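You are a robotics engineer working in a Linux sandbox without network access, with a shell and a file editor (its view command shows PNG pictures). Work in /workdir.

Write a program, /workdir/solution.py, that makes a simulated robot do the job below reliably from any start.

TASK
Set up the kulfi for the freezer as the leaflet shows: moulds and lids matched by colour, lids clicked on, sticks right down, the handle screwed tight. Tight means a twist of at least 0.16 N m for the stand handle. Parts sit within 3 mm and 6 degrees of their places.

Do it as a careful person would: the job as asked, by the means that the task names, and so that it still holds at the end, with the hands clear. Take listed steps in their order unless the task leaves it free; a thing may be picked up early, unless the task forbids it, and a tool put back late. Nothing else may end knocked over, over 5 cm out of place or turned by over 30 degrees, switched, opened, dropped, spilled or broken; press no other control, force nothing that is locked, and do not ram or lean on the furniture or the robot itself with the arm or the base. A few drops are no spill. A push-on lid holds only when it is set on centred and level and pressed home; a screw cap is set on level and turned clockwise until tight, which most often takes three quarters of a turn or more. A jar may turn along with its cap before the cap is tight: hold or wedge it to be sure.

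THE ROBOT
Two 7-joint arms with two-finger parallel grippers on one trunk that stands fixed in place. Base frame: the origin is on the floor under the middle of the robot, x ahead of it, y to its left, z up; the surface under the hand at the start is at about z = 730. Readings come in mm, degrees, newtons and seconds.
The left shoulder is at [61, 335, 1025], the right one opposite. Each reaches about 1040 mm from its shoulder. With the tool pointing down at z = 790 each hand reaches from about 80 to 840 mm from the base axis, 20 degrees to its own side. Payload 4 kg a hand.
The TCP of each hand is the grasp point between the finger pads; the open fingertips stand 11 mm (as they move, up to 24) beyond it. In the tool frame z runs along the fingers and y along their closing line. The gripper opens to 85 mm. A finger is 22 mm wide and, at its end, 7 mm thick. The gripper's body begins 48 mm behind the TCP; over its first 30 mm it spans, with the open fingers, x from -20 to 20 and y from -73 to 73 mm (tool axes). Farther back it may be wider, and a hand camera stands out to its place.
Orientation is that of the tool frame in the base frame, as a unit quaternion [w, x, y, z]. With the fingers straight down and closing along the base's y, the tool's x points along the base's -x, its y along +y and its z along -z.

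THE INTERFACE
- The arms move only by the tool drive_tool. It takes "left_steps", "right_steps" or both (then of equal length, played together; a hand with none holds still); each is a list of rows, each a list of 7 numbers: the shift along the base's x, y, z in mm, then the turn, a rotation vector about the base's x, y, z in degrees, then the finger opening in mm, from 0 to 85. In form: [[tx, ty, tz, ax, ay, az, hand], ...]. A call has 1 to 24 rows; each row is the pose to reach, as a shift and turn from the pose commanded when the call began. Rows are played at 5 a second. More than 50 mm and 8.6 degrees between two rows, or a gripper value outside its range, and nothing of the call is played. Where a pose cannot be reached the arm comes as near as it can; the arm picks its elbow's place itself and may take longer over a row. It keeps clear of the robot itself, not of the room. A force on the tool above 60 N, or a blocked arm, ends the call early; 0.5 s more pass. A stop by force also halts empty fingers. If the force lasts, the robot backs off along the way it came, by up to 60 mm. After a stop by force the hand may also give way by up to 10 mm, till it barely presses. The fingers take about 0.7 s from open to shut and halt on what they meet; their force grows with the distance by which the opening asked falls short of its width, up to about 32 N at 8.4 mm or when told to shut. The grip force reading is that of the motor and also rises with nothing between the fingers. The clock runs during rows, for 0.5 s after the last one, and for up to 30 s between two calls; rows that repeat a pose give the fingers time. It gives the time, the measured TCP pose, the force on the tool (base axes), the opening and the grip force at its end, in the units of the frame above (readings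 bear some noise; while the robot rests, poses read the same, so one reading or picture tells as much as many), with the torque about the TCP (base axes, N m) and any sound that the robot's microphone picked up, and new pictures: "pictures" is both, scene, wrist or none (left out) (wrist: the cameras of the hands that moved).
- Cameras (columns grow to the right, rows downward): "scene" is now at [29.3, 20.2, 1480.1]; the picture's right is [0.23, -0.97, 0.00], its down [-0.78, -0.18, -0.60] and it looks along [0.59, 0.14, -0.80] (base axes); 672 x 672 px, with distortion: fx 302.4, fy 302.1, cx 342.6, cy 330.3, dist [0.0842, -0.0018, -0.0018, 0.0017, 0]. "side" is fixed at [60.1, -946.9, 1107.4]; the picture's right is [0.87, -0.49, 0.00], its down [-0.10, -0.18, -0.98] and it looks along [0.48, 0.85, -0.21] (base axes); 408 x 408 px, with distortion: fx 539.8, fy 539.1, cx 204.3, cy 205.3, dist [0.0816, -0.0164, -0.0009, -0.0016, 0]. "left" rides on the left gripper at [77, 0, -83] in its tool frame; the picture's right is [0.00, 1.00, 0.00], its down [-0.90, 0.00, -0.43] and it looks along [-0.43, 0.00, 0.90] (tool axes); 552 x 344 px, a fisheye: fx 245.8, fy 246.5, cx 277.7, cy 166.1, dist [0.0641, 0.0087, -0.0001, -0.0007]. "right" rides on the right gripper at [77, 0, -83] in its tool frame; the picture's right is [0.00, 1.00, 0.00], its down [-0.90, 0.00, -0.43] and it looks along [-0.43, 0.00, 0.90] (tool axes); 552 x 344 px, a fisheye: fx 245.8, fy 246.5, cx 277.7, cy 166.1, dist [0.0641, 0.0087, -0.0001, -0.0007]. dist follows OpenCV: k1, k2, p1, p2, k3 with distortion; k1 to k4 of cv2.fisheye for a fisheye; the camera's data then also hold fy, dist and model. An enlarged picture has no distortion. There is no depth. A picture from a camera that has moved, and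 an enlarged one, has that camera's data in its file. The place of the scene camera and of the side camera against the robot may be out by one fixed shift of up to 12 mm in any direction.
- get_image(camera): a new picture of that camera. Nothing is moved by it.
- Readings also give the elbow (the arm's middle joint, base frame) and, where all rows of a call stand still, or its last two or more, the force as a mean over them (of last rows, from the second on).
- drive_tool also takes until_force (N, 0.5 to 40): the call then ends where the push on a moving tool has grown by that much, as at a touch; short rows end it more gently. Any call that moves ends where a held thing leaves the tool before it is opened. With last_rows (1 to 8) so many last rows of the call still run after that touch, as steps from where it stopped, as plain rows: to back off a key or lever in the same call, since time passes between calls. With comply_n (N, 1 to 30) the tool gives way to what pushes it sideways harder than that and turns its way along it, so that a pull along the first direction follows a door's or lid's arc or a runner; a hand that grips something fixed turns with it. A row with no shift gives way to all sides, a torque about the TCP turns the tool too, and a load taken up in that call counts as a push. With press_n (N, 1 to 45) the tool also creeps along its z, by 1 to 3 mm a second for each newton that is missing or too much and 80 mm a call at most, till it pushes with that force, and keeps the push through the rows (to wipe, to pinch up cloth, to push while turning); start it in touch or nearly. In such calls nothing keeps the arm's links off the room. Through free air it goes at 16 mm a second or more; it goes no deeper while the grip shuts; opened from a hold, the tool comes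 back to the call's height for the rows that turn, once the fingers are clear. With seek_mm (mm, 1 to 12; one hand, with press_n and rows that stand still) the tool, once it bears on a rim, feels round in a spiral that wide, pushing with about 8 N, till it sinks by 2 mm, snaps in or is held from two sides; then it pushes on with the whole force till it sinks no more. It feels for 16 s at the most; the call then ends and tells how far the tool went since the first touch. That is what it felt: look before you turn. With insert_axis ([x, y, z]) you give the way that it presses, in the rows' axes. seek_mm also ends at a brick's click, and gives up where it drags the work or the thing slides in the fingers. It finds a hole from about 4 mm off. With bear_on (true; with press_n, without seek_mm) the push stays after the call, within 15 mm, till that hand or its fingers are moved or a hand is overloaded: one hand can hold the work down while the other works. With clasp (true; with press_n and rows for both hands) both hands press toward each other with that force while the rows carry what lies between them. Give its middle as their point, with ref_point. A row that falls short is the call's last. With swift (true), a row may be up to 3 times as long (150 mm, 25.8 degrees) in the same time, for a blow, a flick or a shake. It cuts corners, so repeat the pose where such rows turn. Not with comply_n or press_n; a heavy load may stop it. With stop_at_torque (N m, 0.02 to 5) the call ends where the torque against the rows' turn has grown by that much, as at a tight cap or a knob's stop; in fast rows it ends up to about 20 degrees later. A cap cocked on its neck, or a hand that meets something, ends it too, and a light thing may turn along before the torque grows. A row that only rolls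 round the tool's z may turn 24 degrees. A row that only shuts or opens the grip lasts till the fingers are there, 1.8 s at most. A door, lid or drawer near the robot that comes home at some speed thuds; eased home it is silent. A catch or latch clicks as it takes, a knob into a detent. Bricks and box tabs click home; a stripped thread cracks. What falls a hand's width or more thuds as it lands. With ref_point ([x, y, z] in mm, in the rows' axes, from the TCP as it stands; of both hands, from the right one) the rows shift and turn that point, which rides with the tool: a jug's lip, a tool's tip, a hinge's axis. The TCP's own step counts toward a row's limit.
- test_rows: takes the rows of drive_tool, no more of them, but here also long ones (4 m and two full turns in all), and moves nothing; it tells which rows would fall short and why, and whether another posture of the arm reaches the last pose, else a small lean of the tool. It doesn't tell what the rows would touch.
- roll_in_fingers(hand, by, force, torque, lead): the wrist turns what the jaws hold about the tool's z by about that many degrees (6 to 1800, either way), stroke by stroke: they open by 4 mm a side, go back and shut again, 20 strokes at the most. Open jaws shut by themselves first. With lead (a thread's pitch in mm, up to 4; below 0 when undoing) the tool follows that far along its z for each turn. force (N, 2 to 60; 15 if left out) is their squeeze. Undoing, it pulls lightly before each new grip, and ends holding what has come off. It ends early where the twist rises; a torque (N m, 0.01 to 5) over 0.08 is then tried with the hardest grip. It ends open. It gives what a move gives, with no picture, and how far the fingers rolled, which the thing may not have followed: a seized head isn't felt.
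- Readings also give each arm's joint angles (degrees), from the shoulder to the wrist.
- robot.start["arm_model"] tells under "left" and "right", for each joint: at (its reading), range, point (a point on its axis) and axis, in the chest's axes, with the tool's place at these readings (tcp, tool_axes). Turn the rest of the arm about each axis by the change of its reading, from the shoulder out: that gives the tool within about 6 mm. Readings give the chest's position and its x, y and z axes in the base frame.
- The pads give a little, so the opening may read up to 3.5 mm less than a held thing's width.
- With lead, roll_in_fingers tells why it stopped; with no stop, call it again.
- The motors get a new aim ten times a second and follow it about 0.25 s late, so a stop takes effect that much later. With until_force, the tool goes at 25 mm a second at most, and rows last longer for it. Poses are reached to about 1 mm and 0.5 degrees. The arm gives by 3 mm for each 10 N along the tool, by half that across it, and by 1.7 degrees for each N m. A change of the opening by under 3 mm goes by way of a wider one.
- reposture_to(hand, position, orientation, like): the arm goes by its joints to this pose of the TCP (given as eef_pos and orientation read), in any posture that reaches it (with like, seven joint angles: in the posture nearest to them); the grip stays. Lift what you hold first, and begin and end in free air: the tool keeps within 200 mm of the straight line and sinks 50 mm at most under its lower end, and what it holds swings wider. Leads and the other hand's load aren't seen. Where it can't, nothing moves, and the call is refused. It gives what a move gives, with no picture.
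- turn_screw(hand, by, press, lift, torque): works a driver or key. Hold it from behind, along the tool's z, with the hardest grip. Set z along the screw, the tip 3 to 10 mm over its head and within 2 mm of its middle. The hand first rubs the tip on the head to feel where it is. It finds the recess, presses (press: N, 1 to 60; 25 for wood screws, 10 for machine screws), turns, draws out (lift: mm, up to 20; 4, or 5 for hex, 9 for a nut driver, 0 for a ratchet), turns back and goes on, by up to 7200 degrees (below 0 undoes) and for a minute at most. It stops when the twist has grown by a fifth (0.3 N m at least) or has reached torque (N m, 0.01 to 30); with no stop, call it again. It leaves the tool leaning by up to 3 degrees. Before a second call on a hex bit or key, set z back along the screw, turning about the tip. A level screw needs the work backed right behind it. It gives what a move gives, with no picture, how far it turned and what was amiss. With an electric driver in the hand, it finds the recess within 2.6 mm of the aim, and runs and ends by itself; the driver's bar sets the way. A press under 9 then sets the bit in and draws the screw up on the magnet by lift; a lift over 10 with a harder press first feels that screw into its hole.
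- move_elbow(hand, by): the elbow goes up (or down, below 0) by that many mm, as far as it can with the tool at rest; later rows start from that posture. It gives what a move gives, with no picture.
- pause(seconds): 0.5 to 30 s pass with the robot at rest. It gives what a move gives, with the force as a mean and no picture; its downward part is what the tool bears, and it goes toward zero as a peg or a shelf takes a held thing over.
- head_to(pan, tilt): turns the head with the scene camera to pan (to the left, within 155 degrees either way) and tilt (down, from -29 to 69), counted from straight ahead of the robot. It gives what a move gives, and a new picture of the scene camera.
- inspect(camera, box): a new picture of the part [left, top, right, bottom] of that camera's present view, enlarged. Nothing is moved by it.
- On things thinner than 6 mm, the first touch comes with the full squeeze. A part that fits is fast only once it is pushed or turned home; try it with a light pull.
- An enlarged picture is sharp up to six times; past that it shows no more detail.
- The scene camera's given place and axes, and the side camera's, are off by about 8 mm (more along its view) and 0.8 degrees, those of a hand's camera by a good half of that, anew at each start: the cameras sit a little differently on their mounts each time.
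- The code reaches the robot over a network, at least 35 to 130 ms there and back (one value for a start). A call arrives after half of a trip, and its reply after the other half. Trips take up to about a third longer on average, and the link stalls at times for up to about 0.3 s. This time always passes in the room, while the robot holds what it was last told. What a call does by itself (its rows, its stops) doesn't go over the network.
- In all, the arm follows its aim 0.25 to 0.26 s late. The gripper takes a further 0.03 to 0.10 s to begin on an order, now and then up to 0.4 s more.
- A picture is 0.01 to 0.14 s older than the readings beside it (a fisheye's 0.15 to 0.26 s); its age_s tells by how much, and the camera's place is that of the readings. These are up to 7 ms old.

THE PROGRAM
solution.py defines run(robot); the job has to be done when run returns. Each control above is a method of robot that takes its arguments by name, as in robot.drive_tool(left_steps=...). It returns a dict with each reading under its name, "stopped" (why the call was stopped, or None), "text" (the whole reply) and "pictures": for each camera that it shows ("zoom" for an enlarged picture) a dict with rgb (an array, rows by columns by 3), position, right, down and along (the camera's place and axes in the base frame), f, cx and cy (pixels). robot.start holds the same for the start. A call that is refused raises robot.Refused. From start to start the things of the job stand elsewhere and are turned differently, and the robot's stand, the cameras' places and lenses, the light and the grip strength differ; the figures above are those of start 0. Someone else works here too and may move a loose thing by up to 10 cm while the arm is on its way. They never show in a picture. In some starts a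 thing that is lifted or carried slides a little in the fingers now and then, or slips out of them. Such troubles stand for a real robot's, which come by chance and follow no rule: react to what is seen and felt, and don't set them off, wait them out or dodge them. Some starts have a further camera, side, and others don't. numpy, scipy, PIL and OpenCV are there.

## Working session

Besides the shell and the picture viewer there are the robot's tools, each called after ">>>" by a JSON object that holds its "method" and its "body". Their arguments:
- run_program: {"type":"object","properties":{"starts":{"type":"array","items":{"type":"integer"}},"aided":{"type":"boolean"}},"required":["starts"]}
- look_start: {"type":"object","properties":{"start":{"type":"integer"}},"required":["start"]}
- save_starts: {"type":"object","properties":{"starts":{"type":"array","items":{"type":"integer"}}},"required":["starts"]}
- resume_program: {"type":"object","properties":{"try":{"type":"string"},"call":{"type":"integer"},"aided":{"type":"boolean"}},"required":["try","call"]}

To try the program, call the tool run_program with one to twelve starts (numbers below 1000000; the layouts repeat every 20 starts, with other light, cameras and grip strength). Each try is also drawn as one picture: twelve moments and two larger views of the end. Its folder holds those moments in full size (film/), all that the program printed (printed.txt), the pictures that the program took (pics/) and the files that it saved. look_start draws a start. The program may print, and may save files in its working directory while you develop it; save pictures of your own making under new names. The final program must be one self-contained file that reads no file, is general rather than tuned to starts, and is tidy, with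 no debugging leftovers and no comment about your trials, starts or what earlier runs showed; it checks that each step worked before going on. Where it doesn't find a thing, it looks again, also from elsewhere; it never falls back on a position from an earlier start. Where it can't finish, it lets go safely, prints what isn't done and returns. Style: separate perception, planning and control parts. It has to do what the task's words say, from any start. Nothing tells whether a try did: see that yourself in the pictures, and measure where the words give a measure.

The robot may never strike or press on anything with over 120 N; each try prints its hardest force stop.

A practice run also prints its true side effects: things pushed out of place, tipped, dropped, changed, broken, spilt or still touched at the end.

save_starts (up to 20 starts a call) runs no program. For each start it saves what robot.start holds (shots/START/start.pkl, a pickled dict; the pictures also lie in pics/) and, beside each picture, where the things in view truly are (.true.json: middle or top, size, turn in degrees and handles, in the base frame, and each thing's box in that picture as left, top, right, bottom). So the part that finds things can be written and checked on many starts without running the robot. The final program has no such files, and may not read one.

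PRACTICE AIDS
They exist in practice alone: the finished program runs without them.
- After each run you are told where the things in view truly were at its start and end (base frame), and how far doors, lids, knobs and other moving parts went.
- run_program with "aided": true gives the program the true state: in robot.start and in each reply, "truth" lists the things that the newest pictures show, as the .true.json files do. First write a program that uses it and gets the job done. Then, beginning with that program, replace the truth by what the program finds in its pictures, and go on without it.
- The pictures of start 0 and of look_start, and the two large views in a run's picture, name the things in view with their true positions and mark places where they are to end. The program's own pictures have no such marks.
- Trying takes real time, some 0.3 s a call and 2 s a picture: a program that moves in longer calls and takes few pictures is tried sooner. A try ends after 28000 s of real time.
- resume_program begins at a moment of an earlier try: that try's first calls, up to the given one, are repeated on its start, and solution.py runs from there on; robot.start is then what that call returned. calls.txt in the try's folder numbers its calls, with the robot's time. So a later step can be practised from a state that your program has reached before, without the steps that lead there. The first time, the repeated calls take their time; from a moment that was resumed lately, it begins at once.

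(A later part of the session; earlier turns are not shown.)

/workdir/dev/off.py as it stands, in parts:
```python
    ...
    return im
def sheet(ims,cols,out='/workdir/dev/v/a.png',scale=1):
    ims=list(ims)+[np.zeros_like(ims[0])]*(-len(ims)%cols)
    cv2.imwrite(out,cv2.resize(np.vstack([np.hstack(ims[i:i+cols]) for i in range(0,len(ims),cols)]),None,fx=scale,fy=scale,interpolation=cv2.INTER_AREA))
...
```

>>> {"method": "run_program", "body": {"starts": [83,84,85,86,87,88,89,90,91,92]}}

```text
start 83: the program ran to its end; ended at 764 s after 353 calls; force stops 0; side effects: none; picture: runs/043_start83/film.png
truly, at the start (base frame, mm): kulfi stand middle [690.0, 40.0, 764.0], turned -90.0 degrees; green kulfi mould middle [637.0, 257.0, 779.0], turned -91.0 degrees; kulfi stick middle [546.0, -121.0, 798.0], turned -86.0 degrees; orange kulfi mould middle [545.0, 181.0, 779.0], turned -91.0 degrees; kulfi stick middle [549.0, -156.0, 798.0], turned -86.0 degrees; pink kulfi mould middle [598.0, 430.0, 774.0], turned 115.0 degrees; kulfi stick middle [552.0, -192.0, 798.0], turned -86.0 degrees; green kulfi mould middle [547.0, 259.0, 779.0], turned -91.0 degrees; kulfi stick middle [554.0, -228.0, 798.0], turned -86.0 degrees; orange kulfi mould middle [718.0, 248.0, 774.0], turned -87.0 degrees; kulfi stick middle [557.0, -264.0, 798.0], turned -86.0 degrees; pink kulfi mould middle [718.0, 333.0, 774.0], turned 134.0 degrees; kulfi stick middle [560.0, -300.0, 798.0], turned -86.0 degrees; green mould lid middle [704.0, -295.0, 739.0], turned -42.0 degrees; orange mould lid middle [681.0, -207.0, 739.0], turned 175.0 degrees; pink mould lid middle [752.0, -114.0, 739.0], turned 176.0 degrees
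truly, at the end (base frame, mm): kulfi stand middle [692.0, 41.0, 764.0], turned -91.0 degrees; green kulfi mould middle [692.0, -22.0, 779.0], turned -113.0 degrees; kulfi stick middle [691.0, 104.0, 822.0], turned -53.0 degrees; orange kulfi mould middle [638.0, 72.0, 779.0], turned -103.0 degrees; kulfi stick middle [637.0, 72.0, 822.0], turned -55.0 degrees; pink kulfi mould middle [746.0, 72.0, 779.0], turned 84.0 degrees; kulfi stick middle [746.0, 72.0, 822.0], turned -51.0 degrees; green kulfi mould middle [691.0, 104.0, 779.0], turned -92.0 degrees; kulfi stick middle [745.0, 9.0, 822.0], turned -43.0 degrees; orange kulfi mould middle [745.0, 9.0, 779.0], turned -84.0 degrees; kulfi stick middle [691.0, -23.0, 822.0], turned -70.0 degrees; pink kulfi mould middle [636.0, 9.0, 779.0], turned 85.0 degrees; kulfi stick middle [635.0, 9.0, 822.0], turned -120.0 degrees; green mould lid middle [692.0, -22.0, 823.0], turned -20.0 degrees; orange mould lid middle [638.0, 72.0, 823.0], turned -161.0 degrees; pink mould lid middle [746.0, 72.0, 823.0], turned -171.0 degrees
Done. The handle is tightened to 0.37 N m.

start 84: the program ran to its end; ended at 768 s after 344 calls; force stops 0; side effects: none; picture: runs/043_start84/film.png
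truly, at the start (base frame, mm): kulfi stand middle [732.0, 189.0, 764.0], turned -90.0 degrees; green kulfi mould middle [773.0, 462.0, 774.0], turned -20.0 degrees; kulfi stick middle [610.0, 18.0, 798.0], turned -98.0 degrees; orange kulfi mould middle [604.0, 345.0, 779.0], turned -82.0 degrees; kulfi stick middle [605.0, -18.0, 798.0], turned -98.0 degrees; pink kulfi mould middle [583.0, 500.0, 779.0], turned -82.0 degrees; kulfi stick middle [600.0, -53.0, 798.0], turned -98.0 degrees; green kulfi mould middle [594.0, 423.0, 779.0], turned -82.0 degrees; kulfi stick middle [595.0, -89.0, 798.0], turned -98.0 degrees; orange kulfi mould middle [693.0, 357.0, 779.0], turned -82.0 degrees; kulfi stick middle [590.0, -124.0, 798.0], turned -98.0 degrees; pink kulfi mould middle [631.0, 640.0, 774.0], turned -133.0 degrees; kulfi stick middle [585.0, -160.0, 798.0], turned -98.0 degrees; green mould lid middle [764.0, -147.0, 739.0], turned 160.0 degrees; orange mould lid middle [688.0, -34.0, 739.0], turned -171.0 degrees; pink mould lid middle [781.0, 28.0, 739.0], turned 176.0 degrees
truly, at the end (base frame, mm): kulfi stand middle [736.0, 188.0, 764.0], turned -92.0 degrees; green kulfi mould middle [733.0, 125.0, 779.0], turned -49.0 degrees; kulfi stick middle [679.0, 159.0, 822.0], turned -87.0 degrees; orange kulfi mould middle [683.0, 222.0, 779.0], turned -106.0 degrees; kulfi stick middle [683.0, 222.0, 822.0], turned -28.0 degrees; pink kulfi mould middle [680.0, 158.0, 779.0], turned -148.0 degrees; kulfi stick middle [739.0, 251.0, 822.0], turned -42.0 degrees; green kulfi mould middle [739.0, 251.0, 779.0], turned -120.0 degrees; kulfi stick middle [734.0, 125.0, 822.0], turned -50.0 degrees; orange kulfi mould middle [790.0, 153.0, 779.0], turned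 -41.0 degrees; kulfi stick middle [789.0, 153.0, 822.0], turned -42.0 degrees; pink kulfi mould middle [791.0, 218.0, 779.0], turned -173.0 degrees; kulfi stick middle [791.0, 218.0, 822.0], turned -65.0 degrees; green mould lid middle [739.0, 251.0, 823.0], turned -174.0 degrees; orange mould lid middle [790.0, 153.0, 823.0], turned -147.0 degrees; pink mould lid middle [791.0, 218.0, 823.0], turned -163.0 degrees
Done. The handle is tightened to 0.37 N m.

start 85: the program ran to its end; ended at 758 s after 339 calls; force stops 0; side effects: none; picture: runs/043_start85/film.png
truly, at the start (base frame, mm): kulfi stand middle [697.0, 81.0, 764.0], turned -94.0 degrees; green kulfi mould middle [739.0, 378.0, 774.0], turned -12.0 degrees; kulfi stick middle [543.0, -39.0, 798.0], turned -89.0 degrees; orange kulfi mould middle [555.0, 220.0, 779.0], turned -85.0 degrees; kulfi stick middle [544.0, -75.0, 798.0], turned -89.0 degrees; pink kulfi mould middle [600.0, 461.0, 774.0], turned 126.0 degrees; kulfi stick middle [544.0, -111.0, 798.0], turned -89.0 degrees; green kulfi mould middle [549.0, 298.0, 779.0], turned -85.0 degrees; kulfi stick middle [545.0, -147.0, 798.0], turned -89.0 degrees; orange kulfi mould middle [645.0, 227.0, 779.0], turned -85.0 degrees; kulfi stick middle [545.0, -183.0, 798.0], turned -89.0 degrees; pink kulfi mould middle [737.0, 498.0, 774.0], turned 51.0 degrees; kulfi stick middle [546.0, -219.0, 798.0], turned -89.0 degrees; green mould lid middle [668.0, -226.0, 739.0], turned -59.0 degrees; orange mould lid middle [650.0, -142.0, 739.0], turned -173.0 degrees; pink mould lid middle [763.0, -65.0, 739.0], turned 175.0 degrees
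truly, at the end (base frame, mm): kulfi stand middle [699.0, 80.0, 764.0], turned -95.0 degrees; green kulfi mould middle [705.0, 143.0, 779.0], turned -33.0 degrees; kulfi stick middle [704.0, 143.0, 822.0], turned -38.0 degrees; orange kulfi mould middle [647.0, 116.0, 779.0], turned -98.0 degrees; kulfi stick middle [642.0, 55.0, 822.0], turned -75.0 degrees; pink kulfi mould middle [642.0, 54.0, 779.0], turned 56.0 degrees; kulfi stick middle [647.0, 117.0, 822.0], turned -38.0 degrees; green kulfi mould middle [694.0, 18.0, 779.0], turned -109.0 degrees; kulfi stick middle [749.0, 44.0, 822.0], turned -46.0 degrees; orange kulfi mould middle [750.0, 44.0, 779.0], turned -83.0 degrees; kulfi stick middle [755.0, 107.0, 822.0], turned -53.0 degrees; pink kulfi mould middle [756.0, 107.0, 779.0], turned 20.0 degrees; kulfi stick middle [693.0, 18.0, 822.0], turned -70.0 degrees; green mould lid middle [694.0, 18.0, 823.0], turned -42.0 degrees; orange mould lid middle [647.0, 116.0, 823.0], turned -175.0 degrees; pink mould lid middle [756.0, 107.0, 823.0], turned -173.0 degrees
Done. The handle is tightened to 0.41 N m.

start 86: the program ran to its end; ended at 733 s after 323 calls; force stops 0; side effects: none; picture: runs/043_start86/film.png
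truly, at the start (base frame, mm): kulfi stand middle [695.0, 133.0, 764.0], turned -86.0 degrees; green kulfi mould middle [717.0, 402.0, 774.0], turned 24.0 degrees; kulfi stick middle [559.0, 3.0, 798.0], turned -90.0 degrees; orange kulfi mould middle [558.0, 283.0, 779.0], turned -90.0 degrees; kulfi stick middle [559.0, -33.0, 798.0], turned -90.0 degrees; pink kulfi mould middle [548.0, 494.0, 774.0], turned -61.0 degrees; kulfi stick middle [559.0, -69.0, 798.0], turned -90.0 degrees; green kulfi mould middle [558.0, 361.0, 779.0], turned -90.0 degrees; kulfi stick middle [559.0, -105.0, 798.0], turned -90.0 degrees; orange kulfi mould middle [754.0, 292.0, 774.0], turned 39.0 degrees; kulfi stick middle [559.0, -141.0, 798.0], turned -90.0 degrees; pink kulfi mould middle [766.0, 559.0, 774.0], turned 59.0 degrees; kulfi stick middle [559.0, -177.0, 798.0], turned -90.0 degrees; green mould lid middle [690.0, -194.0, 739.0], turned -81.0 degrees; orange mould lid middle [639.0, -105.0, 739.0], turned -170.0 degrees; pink mould lid middle [747.0, -21.0, 739.0], turned 167.0 degrees
truly, at the end (base frame, mm): kulfi stand middle [697.0, 132.0, 764.0], turned -87.0 degrees; green kulfi mould middle [700.0, 70.0, 779.0], turned -4.0 degrees; kulfi stick middle [700.0, 70.0, 822.0], turned -79.0 degrees; orange kulfi mould middle [754.0, 104.0, 779.0], turned -89.0 degrees; kulfi stick middle [640.0, 162.0, 822.0], turned -40.0 degrees; pink kulfi mould middle [645.0, 98.0, 779.0], turned -121.0 degrees; kulfi stick middle [693.0, 195.0, 822.0], turned -26.0 degrees; green kulfi mould middle [693.0, 195.0, 779.0], turned -76.0 degrees; kulfi stick middle [644.0, 99.0, 822.0], turned -51.0 degrees; orange kulfi mould middle [640.0, 161.0, 779.0], turned 25.0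 degrees; kulfi stick middle [748.0, 167.0, 822.0], turned -40.0 degrees; pink kulfi mould middle [749.0, 167.0, 779.0], turned 28.0 degrees; kulfi stick middle [754.0, 103.0, 822.0], turned -63.0 degrees; green mould lid middle [700.0, 70.0, 823.0], turned -62.0 degrees; orange mould lid middle [640.0, 161.0, 823.0], turned 117.0 degrees; pink mould lid middle [749.0, 167.0, 823.0], turned 110.0 degrees
Done. The handle is tightened to 0.48 N m.

start 87: the program ran to its end; ended at 747 s after 322 calls; force stops 0; side effects: none; picture: runs/043_start87/film.png
truly, at the start (base frame, mm): kulfi stand middle [690.0, 89.0, 764.0], turned -91.0 degrees; green kulfi mould middle [719.0, 351.0, 774.0], turned -136.0 degrees; kulfi stick middle [550.0, -75.0, 798.0], turned -94.0 degrees; orange kulfi mould middle [554.0, 222.0, 779.0], turned -88.0 degrees; kulfi stick middle [547.0, -111.0, 798.0], turned -94.0 degrees; pink kulfi mould middle [566.0, 479.0, 774.0], turned 175.0 degrees; kulfi stick middle [545.0, -147.0, 798.0], turned -94.0 degrees; green kulfi mould middle [551.0, 300.0, 779.0], turned -88.0 degrees; kulfi stick middle [542.0, -183.0, 798.0], turned -94.0 degrees; orange kulfi mould middle [725.0, 239.0, 774.0], turned 17.0 degrees; kulfi stick middle [539.0, -219.0, 798.0], turned -94.0 degrees; pink kulfi mould middle [651.0, 485.0, 774.0], turned 33.0 degrees; kulfi stick middle [537.0, -255.0, 798.0], turned -94.0 degrees; green mould lid middle [656.0, -239.0, 739.0], turned -164.0 degrees; orange mould lid middle [623.0, -167.0, 739.0], turned -7.0 degrees; pink mould lid middle [746.0, -63.0, 739.0], turned 169.0 degrees
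truly, at the end (base frame, mm): kulfi stand middle [690.0, 89.0, 764.0], turned -91.0 degrees; green kulfi mould middle [692.0, 153.0, 779.0], turned -144.0 degrees; kulfi stick middle [636.0, 122.0, 822.0], turned -56.0 degrees; orange kulfi mould middle [636.0, 122.0, 779.0], turned -98.0 degrees; kulfi stick middle [692.0, 153.0, 822.0], turned -49.0 degrees; pink kulfi mould middle [745.0, 119.0, 779.0], turned 142.0 degrees; kulfi stick middle [688.0, 28.0, 822.0], turned -56.0 degrees; green kulfi mould middle [688.0, 27.0, 779.0], turned -110.0 degrees; kulfi stick middle [744.0, 120.0, 822.0], turned -45.0 degrees; orange kulfi mould middle [743.0, 56.0, 779.0], turned 63.0 degrees; kulfi stick middle [743.0, 56.0, 822.0], turned -47.0 degrees; pink kulfi mould middle [635.0, 60.0, 779.0], turned -38.0 degrees; kulfi stick middle [635.0, 60.0, 822.0], turned -70.0 degrees; green mould lid middle [688.0, 27.0, 823.0], turned -134.0 degrees; orange mould lid middle [743.0, 56.0, 823.0], turned -63.0 degrees; pink mould lid middle [635.0, 60.0, 823.0], turned -119.0 degrees
Done. The handle is tightened to 0.40 N m.

start 88: the program ran to its end; ended at 717 s after 318 calls; force stops 0; side effects: none; picture: runs/043_start88/film.png
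truly, at the start (base frame, mm): kulfi stand middle [723.0, 255.0, 764.0], turned 93.0 degrees; green kulfi mould middle [755.0, 464.0, 774.0], turned 172.0 degrees; kulfi stick middle [538.0, 77.0, 798.0], turned -84.0 degrees; orange kulfi mould middle [560.0, 390.0, 779.0], turned -90.0 degrees; kulfi stick middle [542.0, 41.0, 798.0], turned -84.0 degrees; pink kulfi mould middle [583.0, 627.0, 774.0], turned 158.0 degrees; kulfi stick middle [546.0, 5.0, 798.0], turned -84.0 degrees; green kulfi mould middle [560.0, 468.0, 779.0], turned -90.0 degrees; kulfi stick middle [550.0, -30.0, 798.0], turned -84.0 degrees; orange kulfi mould middle [650.0, 390.0, 779.0], turned -90.0 degrees; kulfi stick middle [554.0, -66.0, 798.0], turned -84.0 degrees; pink kulfi mould middle [669.0, 583.0, 774.0], turned -22.0 degrees; kulfi stick middle [558.0, -102.0, 798.0], turned -84.0 degrees; green mould lid middle [675.0, -98.0, 739.0], turned -133.0 degrees; orange mould lid middle [647.0, 10.0, 739.0], turned -170.0 degrees; pink mould lid middle [743.0, 77.0, 739.0], turned 113.0 degrees
truly, at the end (base frame, mm): kulfi stand middle [723.0, 254.0, 764.0], turned 93.0 degrees; green kulfi mould middle [726.0, 191.0, 779.0], turned 149.0 degrees; kulfi stick middle [775.0, 288.0, 822.0], turned -59.0 degrees; orange kulfi mould middle [667.0, 283.0, 779.0], turned -101.0 degrees; kulfi stick middle [725.0, 191.0, 822.0], turned -46.0 degrees; pink kulfi mould middle [776.0, 289.0, 779.0], turned 125.0 degrees; kulfi stick middle [670.0, 221.0, 822.0], turned -41.0 degrees; green kulfi mould middle [719.0, 317.0, 779.0], turned -108.0 degrees; kulfi stick middle [780.0, 225.0, 822.0], turned -56.0 degrees; orange kulfi mould middle [780.0, 225.0, 779.0], turned -44.0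 degrees; kulfi stick middle [666.0, 283.0, 822.0], turned -29.0 degrees; pink kulfi mould middle [671.0, 221.0, 779.0], turned -95.0 degrees; kulfi stick middle [719.0, 317.0, 822.0], turned -34.0 degrees; green mould lid middle [726.0, 191.0, 823.0], turned -111.0 degrees; orange mould lid middle [667.0, 283.0, 823.0], turned -96.0 degrees; pink mould lid middle [671.0, 221.0, 823.0], turned 134.0 degrees
Done. The handle is tightened to 0.39 N m.

start 89: the program ran to its end; ended at 745 s after 335 calls; force stops 0; side effects: none; picture: runs/043_start89/film.png
truly, at the start (base frame, mm): kulfi stand middle [690.0, 240.0, 764.0], turned -90.0 degrees; green kulfi mould middle [650.0, 468.0, 779.0], turned -90.0 degrees; kulfi stick middle [585.0, 71.0, 798.0], turned -93.0 degrees; orange kulfi mould middle [554.0, 285.0, 774.0], turned 29.0 degrees; kulfi stick middle [583.0, 35.0, 798.0], turned -93.0 degrees; pink kulfi mould middle [625.0, 623.0, 774.0], turned -9.0 degrees; kulfi stick middle [581.0, -1.0, 798.0], turned -93.0 degrees; green kulfi mould middle [560.0, 468.0, 779.0], turned -90.0 degrees; kulfi stick middle [580.0, -37.0, 798.0], turned -93.0 degrees; orange kulfi mould middle [650.0, 390.0, 779.0], turned -90.0 degrees; kulfi stick middle [578.0, -73.0, 798.0], turned -93.0 degrees; pink kulfi mould middle [741.0, 427.0, 774.0], turned -114.0 degrees; kulfi stick middle [576.0, -109.0, 798.0], turned -93.0 degrees; green mould lid middle [654.0, -93.0, 739.0], turned -109.0 degrees; orange mould lid middle [670.0, 12.0, 739.0], turned -66.0 degrees; pink mould lid middle [757.0, 78.0, 739.0], turned 16.0 degrees
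truly, at the end (base frame, mm): kulfi stand middle [691.0, 240.0, 764.0], turned -90.0 degrees; green kulfi mould middle [691.0, 177.0, 779.0], turned -118.0 degrees; kulfi stick middle [690.0, 177.0, 822.0], turned -51.0 degrees; orange kulfi mould middle [746.0, 208.0, 779.0], turned 24.0 degrees; kulfi stick middle [692.0, 302.0, 822.0], turned -67.0 degrees; pink kulfi mould middle [637.0, 209.0, 779.0], turned -90.0 degrees; kulfi stick middle [636.0, 209.0, 822.0], turned -32.0 degrees; green kulfi mould middle [692.0, 303.0, 779.0], turned -107.0 degrees; kulfi stick middle [746.0, 209.0, 822.0], turned -68.0 degrees; orange kulfi mould middle [636.0, 272.0, 779.0], turned -104.0 degrees; kulfi stick middle [636.0, 272.0, 822.0], turned -29.0 degrees; pink kulfi mould middle [745.0, 270.0, 779.0], turned -168.0 degrees; kulfi stick middle [745.0, 270.0, 822.0], turned -56.0 degrees; green mould lid middle [691.0, 177.0, 823.0], turned 167.0 degrees; orange mould lid middle [636.0, 272.0, 823.0], turned -22.0 degrees; pink mould lid middle [745.0, 270.0, 823.0], turned 49.0 degrees
Done. The handle is tightened to 0.42 N m.

start 90: the program ran to its end; ended at 763 s after 341 calls; force stops 0; side effects: none; picture: runs/043_start90/film.png
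truly, at the start (base frame, mm): kulfi stand middle [720.0, 148.0, 764.0], turned -97.0 degrees; green kulfi mould middle [681.0, 415.0, 774.0], turned 65.0 degrees; kulfi stick middle [558.0, -33.0, 798.0], turned -81.0 degrees; orange kulfi mould middle [511.0, 298.0, 774.0], turned 91.0 degrees; kulfi stick middle [563.0, -68.0, 798.0], turned -81.0 degrees; pink kulfi mould middle [554.0, 531.0, 774.0], turned 74.0 degrees; kulfi stick middle [569.0, -104.0, 798.0], turned -81.0 degrees; green kulfi mould middle [513.0, 394.0, 774.0], turned 71.0 degrees; kulfi stick middle [574.0, -139.0, 798.0], turned -81.0 degrees; orange kulfi mould middle [729.0, 324.0, 774.0], turned -86.0 degrees; kulfi stick middle [580.0, -175.0, 798.0], turned -81.0 degrees; pink kulfi mould middle [759.0, 509.0, 774.0], turned 0.0 degrees; kulfi stick middle [585.0, -211.0, 798.0], turned -81.0 degrees; green mould lid middle [682.0, -234.0, 739.0], turned 48.0 degrees; orange mould lid middle [666.0, -116.0, 739.0], turned -158.0 degrees; pink mould lid middle [747.0, -10.0, 739.0], turned -130.0 degrees
truly, at the end (base frame, mm): kulfi stand middle [721.0, 148.0, 764.0], turned -98.0 degrees; green kulfi mould middle [730.0, 210.0, 779.0], turned 46.0 degrees; kulfi stick middle [729.0, 210.0, 822.0], turned -35.0 degrees; orange kulfi mould middle [770.0, 110.0, 779.0], turned 78.0 degrees; kulfi stick middle [669.0, 186.0, 822.0], turned -28.0 degrees; pink kulfi mould middle [778.0, 172.0, 779.0], turned 39.0 degrees; kulfi stick middle [662.0, 124.0, 822.0], turned -60.0 degrees; green kulfi mould middle [712.0, 86.0, 779.0], turned 42.0 degrees; kulfi stick middle [712.0, 85.0, 822.0], turned -49.0 degrees; orange kulfi mould middle [669.0, 186.0, 779.0], turned -98.0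 degrees; kulfi stick middle [778.0, 171.0, 822.0], turned -39.0 degrees; pink kulfi mould middle [662.0, 124.0, 779.0], turned -73.0 degrees; kulfi stick middle [770.0, 109.0, 822.0], turned -53.0 degrees; green mould lid middle [712.0, 86.0, 823.0], turned 30.0 degrees; orange mould lid middle [770.0, 110.0, 823.0], turned -160.0 degrees; pink mould lid middle [662.0, 124.0, 823.0], turned -109.0 degrees
Done. The handle is tightened to 0.41 N m.

start 91: the program ran to its end; ended at 755 s after 343 calls; force stops 0; side effects: none; picture: runs/043_start91/film.png
truly, at the start (base frame, mm): kulfi stand middle [715.0, 136.0, 764.0], turned -99.0 degrees; green kulfi mould middle [761.0, 325.0, 774.0], turned -143.0 degrees; kulfi stick middle [551.0, -15.0, 798.0], turned -84.0 degrees; orange kulfi mould middle [529.0, 289.0, 779.0], turned -92.0 degrees; kulfi stick middle [554.0, -51.0, 798.0], turned -84.0 degrees; pink kulfi mould middle [534.0, 445.0, 779.0], turned -92.0 degrees; kulfi stick middle [558.0, -87.0, 798.0], turned -84.0 degrees; green kulfi mould middle [531.0, 367.0, 779.0], turned -92.0 degrees; kulfi stick middle [562.0, -123.0, 798.0], turned -84.0 degrees; orange kulfi mould middle [619.0, 286.0, 779.0], turned -92.0 degrees; kulfi stick middle [566.0, -158.0, 798.0], turned -84.0 degrees; pink kulfi mould middle [710.0, 419.0, 774.0], turned 122.0 degrees; kulfi stick middle [570.0, -194.0, 798.0], turned -84.0 degrees; green mould lid middle [679.0, -185.0, 739.0], turned -100.0 degrees; orange mould lid middle [659.0, -89.0, 739.0], turned 174.0 degrees; pink mould lid middle [774.0, -18.0, 739.0], turned 167.0 degrees
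truly, at the end (base frame, mm): kulfi stand middle [717.0, 136.0, 764.0], turned -100.0 degrees; green kulfi mould middle [727.0, 198.0, 779.0], turned -154.0 degrees; kulfi stick middle [727.0, 198.0, 822.0], turned -40.0 degrees; orange kulfi mould middle [766.0, 95.0, 779.0], turned -114.0 degrees; kulfi stick middle [658.0, 114.0, 822.0], turned -66.0 degrees; pink kulfi mould middle [658.0, 114.0, 779.0], turned -166.0 degrees; kulfi stick middle [668.0, 177.0, 822.0], turned -65.0 degrees; green kulfi mould middle [708.0, 74.0, 779.0], turned -149.0 degrees; kulfi stick middle [707.0, 74.0, 822.0], turned -55.0 degrees; orange kulfi mould middle [668.0, 177.0, 779.0], turned -102.0 degrees; kulfi stick middle [775.0, 158.0, 822.0], turned -44.0 degrees; pink kulfi mould middle [776.0, 158.0, 779.0], turned 100.0 degrees; kulfi stick middle [765.0, 95.0, 822.0], turned -58.0 degrees; green mould lid middle [727.0, 198.0, 823.0], turned -62.0 degrees; orange mould lid middle [766.0, 95.0, 823.0], turned 162.0 degrees; pink mould lid middle [658.0, 114.0, 823.0], turned -170.0 degrees
Done. The handle is tightened to 0.69 N m.

start 92: the program ran to its end; ended at 776 s after 340 calls; force stops 0; side effects: none; picture: runs/043_start92/film.png
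truly, at the start (base frame, mm): kulfi stand middle [690.0, 140.0, 764.0], turned -90.0 degrees; green kulfi mould middle [720.0, 399.0, 774.0], turned 142.0 degrees; kulfi stick middle [556.0, -6.0, 798.0], turned -90.0 degrees; orange kulfi mould middle [560.0, 290.0, 779.0], turned -90.0 degrees; kulfi stick middle [556.0, -42.0, 798.0], turned -90.0 degrees; pink kulfi mould middle [555.0, 485.0, 774.0], turned 64.0 degrees; kulfi stick middle [556.0, -78.0, 798.0], turned -90.0 degrees; green kulfi mould middle [522.0, 373.0, 774.0], turned -26.0 degrees; kulfi stick middle [556.0, -114.0, 798.0], turned -90.0 degrees; orange kulfi mould middle [752.0, 274.0, 774.0], turned 67.0 degrees; kulfi stick middle [556.0, -150.0, 798.0], turned -90.0 degrees; pink kulfi mould middle [715.0, 468.0, 774.0], turned 3.0 degrees; kulfi stick middle [556.0, -186.0, 798.0], turned -90.0 degrees; green mould lid middle [703.0, -183.0, 739.0], turned 168.0 degrees; orange mould lid middle [643.0, -91.0, 739.0], turned -168.0 degrees; pink mould lid middle [726.0, -22.0, 739.0], turned 168.0 degrees
truly, at the end (base frame, mm): kulfi stand middle [691.0, 140.0, 764.0], turned -91.0 degrees; green kulfi mould middle [690.0, 77.0, 779.0], turned 85.0 degrees; kulfi stick middle [690.0, 203.0, 822.0], turned -37.0 degrees; orange kulfi mould middle [636.0, 172.0, 779.0], turned -97.0 degrees; kulfi stick middle [635.0, 110.0, 822.0], turned -73.0 degrees; pink kulfi mould middle [746.0, 172.0, 779.0], turned 3.0 degrees; kulfi stick middle [636.0, 172.0, 822.0], turned -26.0 degrees; green kulfi mould middle [691.0, 203.0, 779.0], turned -43.0 degrees; kulfi stick middle [746.0, 172.0, 822.0], turned -41.0 degrees; orange kulfi mould middle [746.0, 109.0, 779.0], turned 54.0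 degrees; kulfi stick middle [691.0, 77.0, 822.0], turned -48.0 degrees; pink kulfi mould middle [636.0, 110.0, 779.0], turned -50.0 degrees; kulfi stick middle [745.0, 109.0, 822.0], turned -62.0 degrees; green mould lid middle [690.0, 77.0, 823.0], turned -172.0 degrees; orange mould lid middle [636.0, 172.0, 823.0], turned 117.0 degrees; pink mould lid middle [746.0, 172.0, 823.0], turned -169.0 degrees
Done. The handle is tightened to 0.33 N m.
```

```bash
cd /workdir; cmp solution.py dev/final_043.py && echo same; ls runs/043_start83 runs/043_start83/film; for r in runs/043_*; do echo "$r: $(cat $r/printed.txt | tr '\n' '|')"; done; tail -5 runs/043_start92/calls.txt | cut -c1-400
```

```text
same
runs/043_start83:
calls.txt
film
film.png
pics
printed.txt
solution.py

runs/043_start83/film:
00_0s.png
01_27s.png
02_56s.png
03_111s.png
04_144s.png
05_189s.png
06_252s.png
07_320s.png
08_401s.png
09_505s.png
10_632s.png
11_764s.png
runs/043_start83: Done. The handle is tightened to 0.37 N m.|
runs/043_start84: Done. The handle is tightened to 0.37 N m.|
runs/043_start85: Done. The handle is tightened to 0.41 N m.|
runs/043_start86: Done. The handle is tightened to 0.48 N m.|
runs/043_start87: Done. The handle is tightened to 0.40 N m.|
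runs/043_start88: Done. The handle is tightened to 0.39 N m.|
runs/043_start89: Done. The handle is tightened to 0.42 N m.|
runs/043_start90: Done. The handle is tightened to 0.41 N m.|
runs/043_start91: Done. The handle is tightened to 0.69 N m.|
runs/043_start92: Done. The handle is tightened to 0.33 N m.|
336 769.0 s drive_tool
337 770.5 s drive_tool
338 771.9 s drive_tool
339 773.1 s drive_tool
340 776.2 s drive_tool
```

View /workdir/runs/043_start92/film.png

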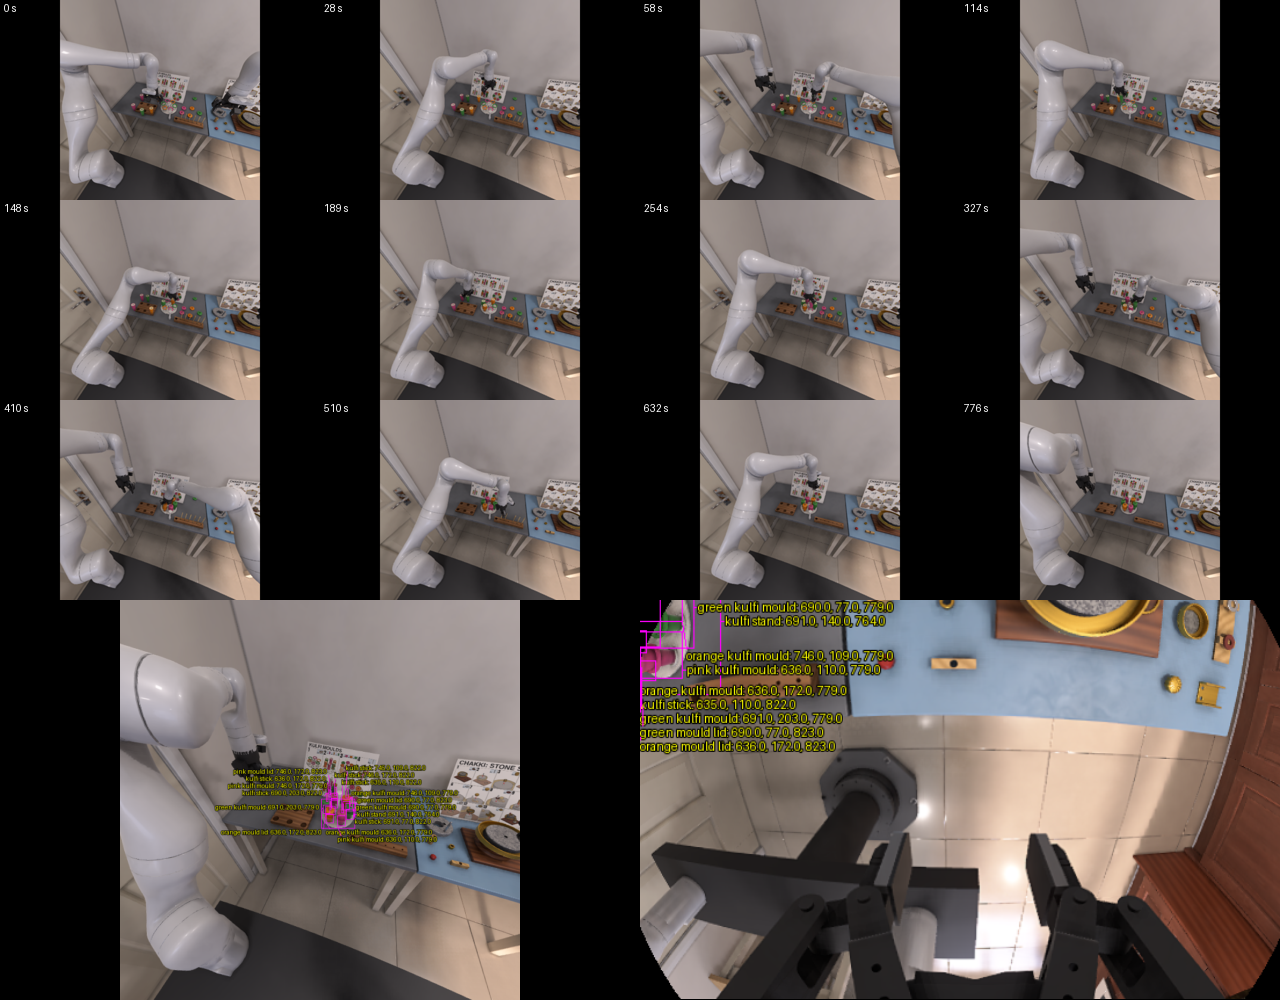

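```bash
cd /workdir; cat > dev/t36.py <<'E'
import glob,cv2,numpy as np
ims=[];ends=[]
for s in range(83,93):
    d=f'/workdir/runs/043_start{s}'
    f=sorted(glob.glob(d+'/pics/*zoom*.png') or glob.glob(d+'/pics/*.png'))[-1]
    im=cv2.resize(cv2.imread(f),(400,400),interpolation=cv2.INTER_AREA); cv2.putText(im,str(s),(5,22),0,0.8,(255,255,255),2); ims.append(im)
    e=cv2.imread(sorted(glob.glob(d+'/film/*.png'))[-1])
    h,w=e.shape[:2]; e=cv2.resize(e[int(h*.32):int(h*.68),int(w*.33):int(w*.69)],(400,400),interpolation=cv2.INTER_CUBIC); cv2.putText(e,str(s),(5,22),0,0.8,(0,255,255),2); ends.append(e)
cv2.imwrite('/workdir/dev/v/a.png',np.vstack([np.hstack(ims[:5]),np.hstack(ims[5:])]))
cv2.imwrite('/workdir/dev/v/b.png',np.vstack([np.hstack(ends[:5]),np.hstack(ends[5:])]))
T={83:((692,41,-91),[(692,-22),(638,72),(746,72),(691,104),(745,9),(636,9)],[(691,104),(637,72),(746,72),(745,9),(691,-23),(635,9)]),
84:((736,188,-92),[(733,125),(683,222),(680,158),(739,251),(790,153),(791,218)],[(679,159),(683,222),(739,251),(734,125),(789,153),(791,218)]),
85:((699,80,-95),[(705,143),(647,116),(642,54),(694,18),(750,44),(756,107)],[(704,143),(642,55),(647,117),(749,44),(755,107),(693,18)]),
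86:((697,132,-87),[(700,70),(754,104),(645,98),(693,195),(640,161),(749,167)],[(700,70),(640,162),(693,195),(644,99),(748,167),(754,103)]),
87:((690,89,-91),[(692,153),(636,122),(745,119),(688,27),(743,56),(635,60)],[(636,122),(692,153),(688,28),(744,120),(743,56),(635,60)]),
88:((723,254,93),[(726,191),(667,283),(776,289),(719,317),(780,225),(671,221)],[(775,288),(725,191),(670,221),(780,225),(666,283),(719,317)]),
89:((691,240,-90),[(691,177),(746,208),(637,209),(692,303),(636,272),(745,270)],[(690,177),(692,302),(636,209),(746,209),(636,272),(745,270)]),
90:((721,148,-98),[(730,210),(770,110),(778,172),(712,86),(669,186),(662,124)],[(729,210),(669,186),(662,124),(712,85),(778,171),(770,109)]),
91:((717,136,-100),[(727,198),(766,95),(658,114),(708,74),(668,177),(776,158)],[(727,198),(658,114),(668,177),(707,74),(775,158),(765,95)]),
92:((691,140,-91),[(690,77),(636,172),(746,172),(691,203),(746,109),(636,110)],[(690,203),(635,110),(636,172),(746,172),(691,77),(745,109)])}
for s,((x,y,a),m,k) in T.items():
    an=np.radians(a+60*np.arange(6)); seats=np.c_[x+63*np.cos(an),y+63*np.sin(an)]
    out=[]
    for P in (m,k):
        D=np.linalg.norm(np.array(P)[:,None]-seats,axis=2); out.append((round(float(D.min(1).max()),1),len(set(D.argmin(1)))))
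    D=np.linalg.norm(np.array(m)[:,None]-seats,axis=2)
    print(s,'moulds',out[0],'sticks',out[1],'slot%3',D.argmin(1)%3)
E
dev/py t36.py
```

```text
83 moulds (2.1, 6) sticks (2.4, 6) slot%3 [0 1 2 0 1 2]
84 moulds (1.7, 6) sticks (1.7, 6) slot%3 [0 1 2 0 1 2]
85 moulds (0.9, 6) sticks (1.6, 6) slot%3 [0 1 2 0 1 2]
86 moulds (1.1, 6) sticks (2.0, 6) slot%3 [0 1 2 0 1 2]
87 moulds (1.5, 6) sticks (2.2, 6) slot%3 [0 1 2 0 1 2]
88 moulds (1.6, 6) sticks (1.3, 6) slot%3 [0 1 2 0 1 2]
89 moulds (1.6, 6) sticks (1.6, 6) slot%3 [0 1 2 0 1 2]
90 moulds (2.5, 6) sticks (2.5, 6) slot%3 [0 1 2 0 1 2]
91 moulds (1.9, 6) sticks (1.3, 6) slot%3 [0 1 2 0 1 2]
92 moulds (1.8, 6) sticks (2.1, 6) slot%3 [0 1 2 0 1 2]
```

View /workdir/dev/v/a.png

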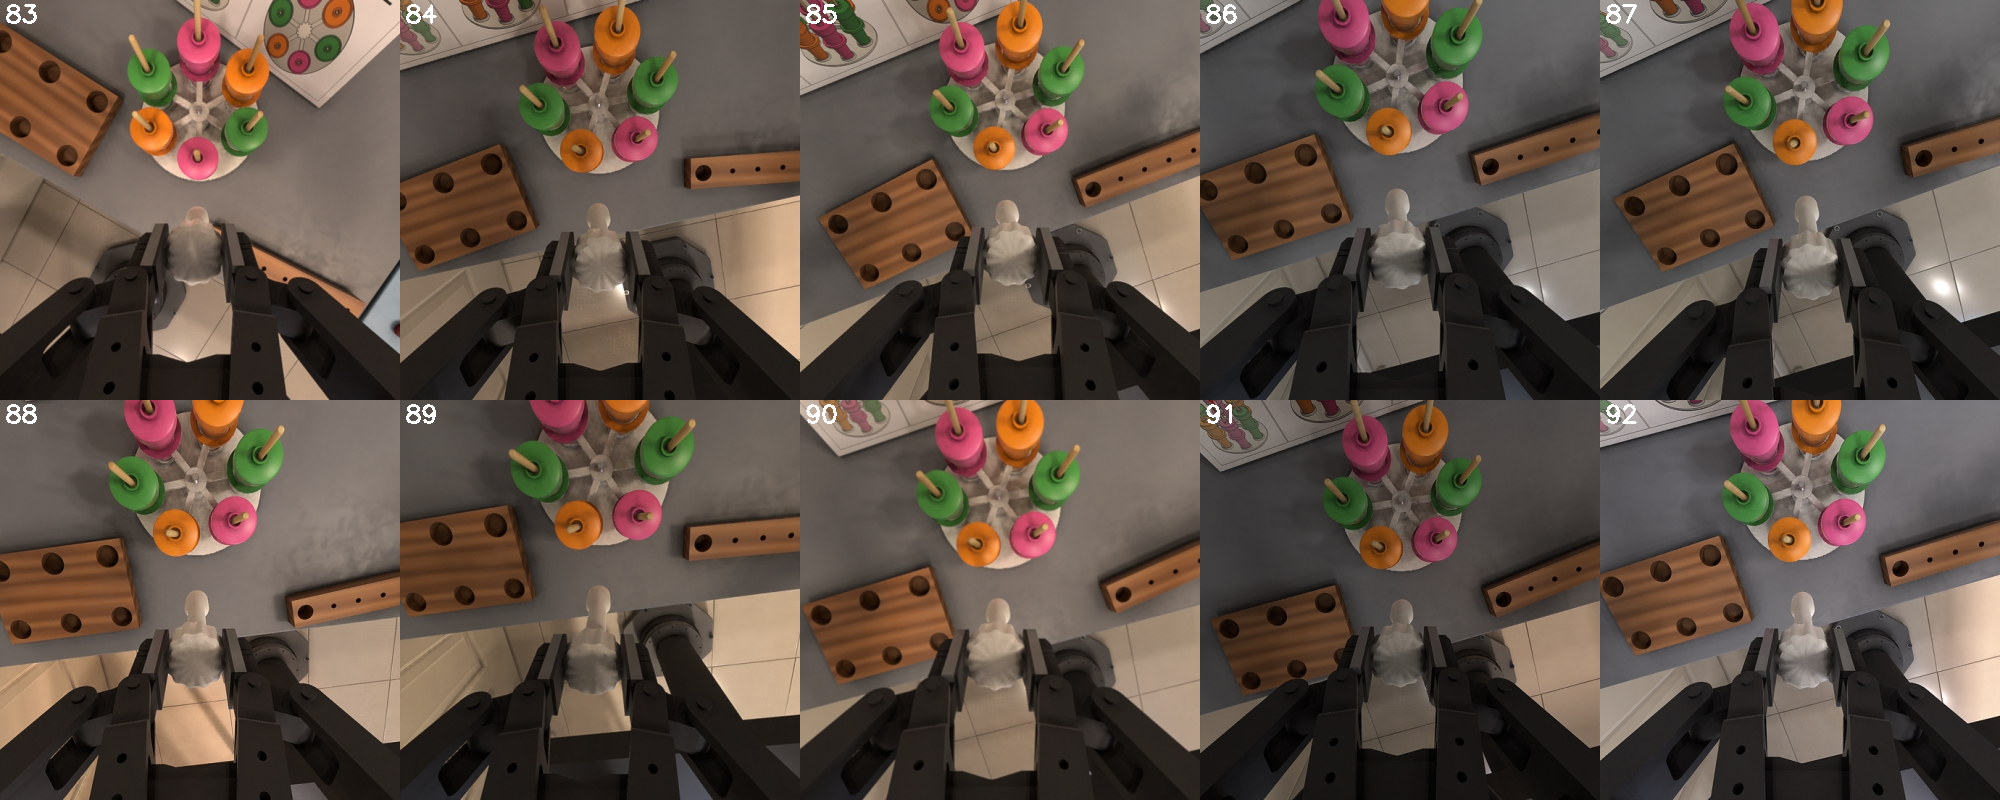

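View /workdir/dev/v/b.png

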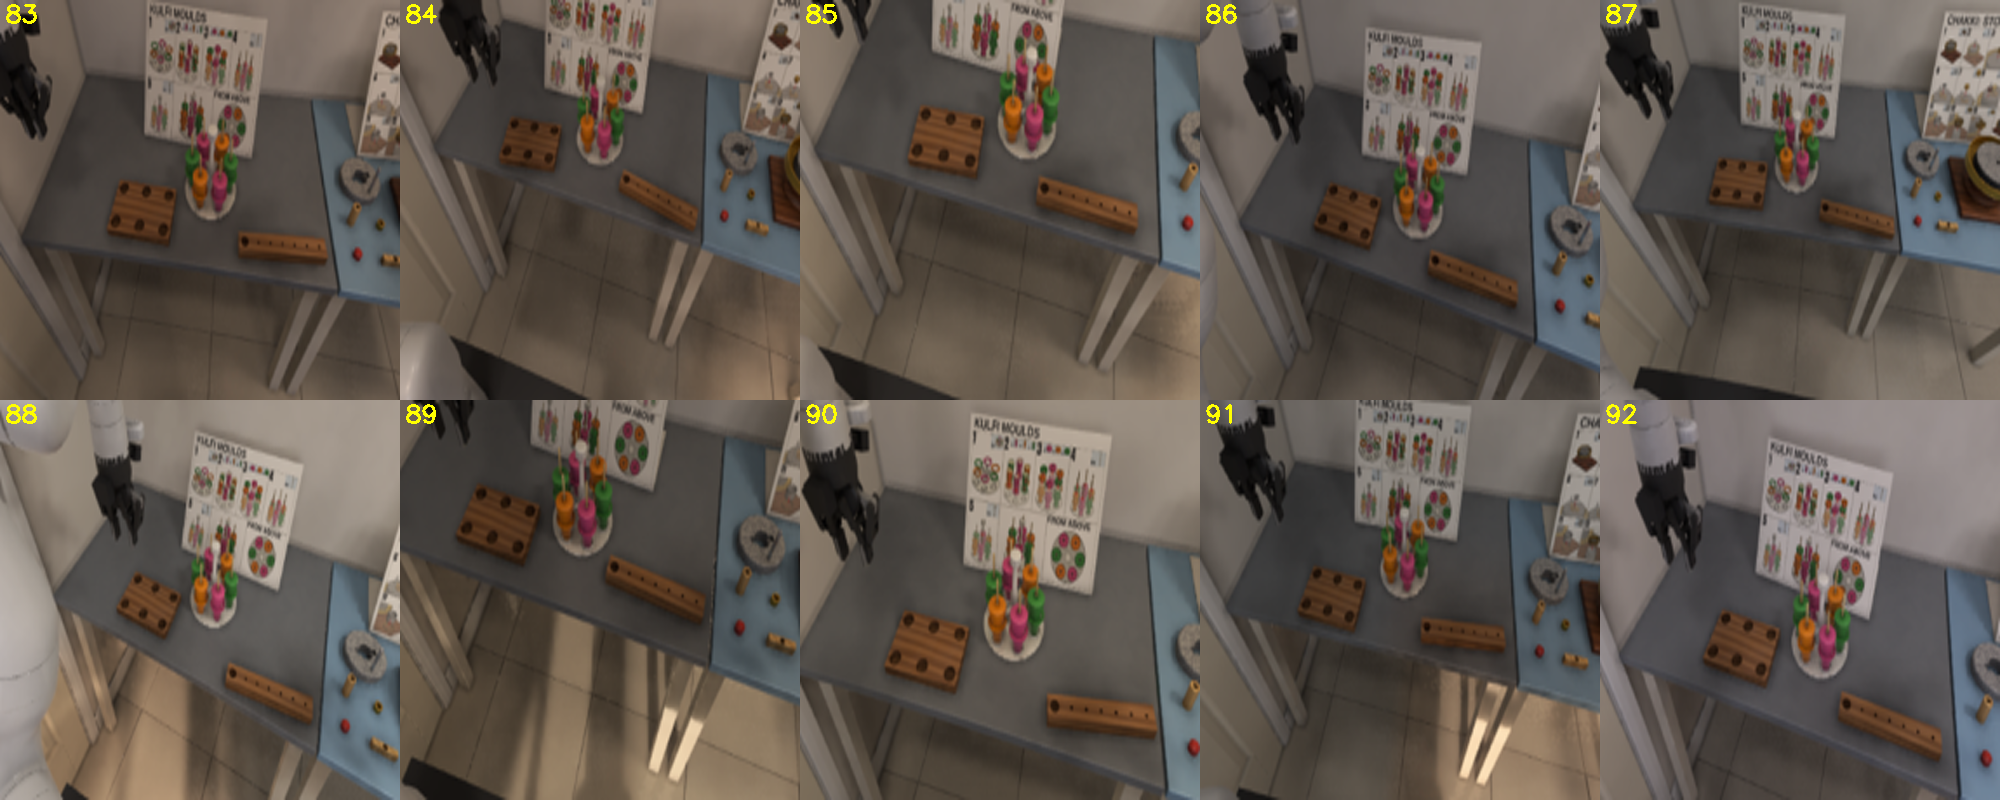

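```bash
cd /workdir; for r in runs/034_* runs/039_* runs/040_* runs/041_*; do echo "$(basename $r): $(grep -E '^(Mishap|Done|Not done)' $r/printed.txt | cut -c1-90 | uniq -c | sed 's/^ *//' | tr '\n' '|' | cut -c1-420)"; done; cmp solution.py runs/043_start92/solution.py && echo "solution.py is the tried one"
```

```text
034_start40: 1 Done. The handle is tightened to 0.42 N m.|
034_start41: 1 Mishap: the green mould slipped out of the left hand|1 Mishap: the orange mould slipped out of the left hand|5 Mishap: the right hand was stopped: out of reach|1 Done. The handle is tightened to 0.64 N m.|
034_start42: 1 Done. The handle is tightened to 0.38 N m.|
034_start43: 1 Done. The handle is tightened to 0.55 N m.|
034_start44: 1 Mishap: the orange lid is no longer where it was seen|1 Done. The handle is tightened to 0.39 N m.|
034_start45: 1 Mishap: the orange mould slipped out of the right hand|1 Mishap: the pink mould slipped out of the left hand|1 Mishap: the place for the stick cannot be made out|1 Mishap: no stick is in sight|1 Mishap: the stick cannot be made out|4 Mishap: no stick is in sight|1 Not done: 1 x stick, 1 x handle|
034_start46: 1 Mishap: no stick is in sight|1 Done. The handle is tightened to 0.51 N m.|
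034_start47: 1 Done. The handle is tightened to 0.58 N m.|
039_start53: 1 Mishap: the fingers did not close on the pink lid|1 Done. The handle is tightened to 0.46 N m.|
039_start54: 1 Done. The handle is tightened to 0.37 N m.|
039_start55: 1 Done. The handle is tightened to 0.51 N m.|
039_start56: 1 Mishap: the stick slipped out of the left hand|1 Done. The handle is tightened to 0.45 N m.|
039_start57: 1 Done. The handle is tightened to 0.41 N m.|
039_start58: 1 Mishap: the place for the stick cannot be made out|1 Done. The handle is tightened to 0.52 N m.|
039_start59: 1 Mishap: the left hand does not get down to the green lid|1 Done. The handle is tightened to 0.36 N m.|
039_start60: 1 Mishap: the orange lid is no longer where it was seen|1 Mishap: the pink lid slipped out of the left hand|1 Mishap: the green lid slipped out of the right hand|1 Done. The handle is tightened to 0.43 N m.|
039_start61: 1 Done. The handle is tightened to 0.34 N m.|
039_start62: 1 Done. The handle is tightened to 0.34 N m.|
040_start63: 1 Mishap: the stick slipped out of the right hand|1 Done. The handle is tightened to 0.37 N m.|
040_start64: 1 Done. The handle is tightened to 0.34 N m.|
040_start65: 1 Mishap: the green lid is no longer where it was seen|1 Done. The handle is tightened to 0.44 N m.|
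040_start66: 1 Mishap: the green mould stands askew|1 Done. The handle is tightened to 0.45 N m.|
040_start67: 1 Done. The handle is tightened to 0.57 N m.|
040_start68: 1 Mishap: the stick slipped out of the left hand|1 Mishap: the fingers did not close on the stick|1 Done. The handle is tightened to 0.37 N m.|
040_start69: 1 Done. The handle is tightened to 0.53 N m.|
040_start70: 1 Mishap: the green lid slipped out of the left hand|1 Done. The handle is tightened to 0.45 N m.|
040_start71: 1 Mishap: the green lid is no longer where it was seen|1 Done. The handle is tightened to 0.65 N m.|
040_start72: 1 Done. The handle is tightened to 0.44 N m.|
041_start73: 1 Done. The handle is tightened to 0.55 N m.|
041_start74: 1 Mishap: the orange mould slipped out of the left hand|1 Mishap: the pink mould slipped out of the left hand|1 Mishap: the pink mould stands askew|1 Mishap: the pink lid is no longer where it was seen|1 Done. The handle is tightened to 0.40 N m.|
041_start75: 1 Done. The handle is tightened to 0.51 N m.|
041_start76: 1 Mishap: the orange mould slipped out of the left hand|1 Done. The handle is tightened to 0.55 N m.|
041_start77: 1 Mishap: the green lid is no longer where it was seen|1 Done. The handle is tightened to 0.50 N m.|
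041_start78: 1 Mishap: the green lid is no longer where it was seen|1 Done. The handle is tightened to 0.50 N m.|
041_start79: 1 Done. The handle is tightened to 0.83 N m.|
041_start80: 1 Done. The handle is tightened to 0.59 N m.|
041_start81: 1 Done. The handle is tightened to 0.72 N m.|
041_start82: 1 Mishap: the place for the pink lid cannot be made out|1 Mishap: the pink lid is no longer where it was seen|5 Mishap: the place for the pink lid cannot be made out|1 Not done: 1 x pink lid, 1 x orange lid, 6 x stick, 1 x handle|
solution.py is the tried one
```

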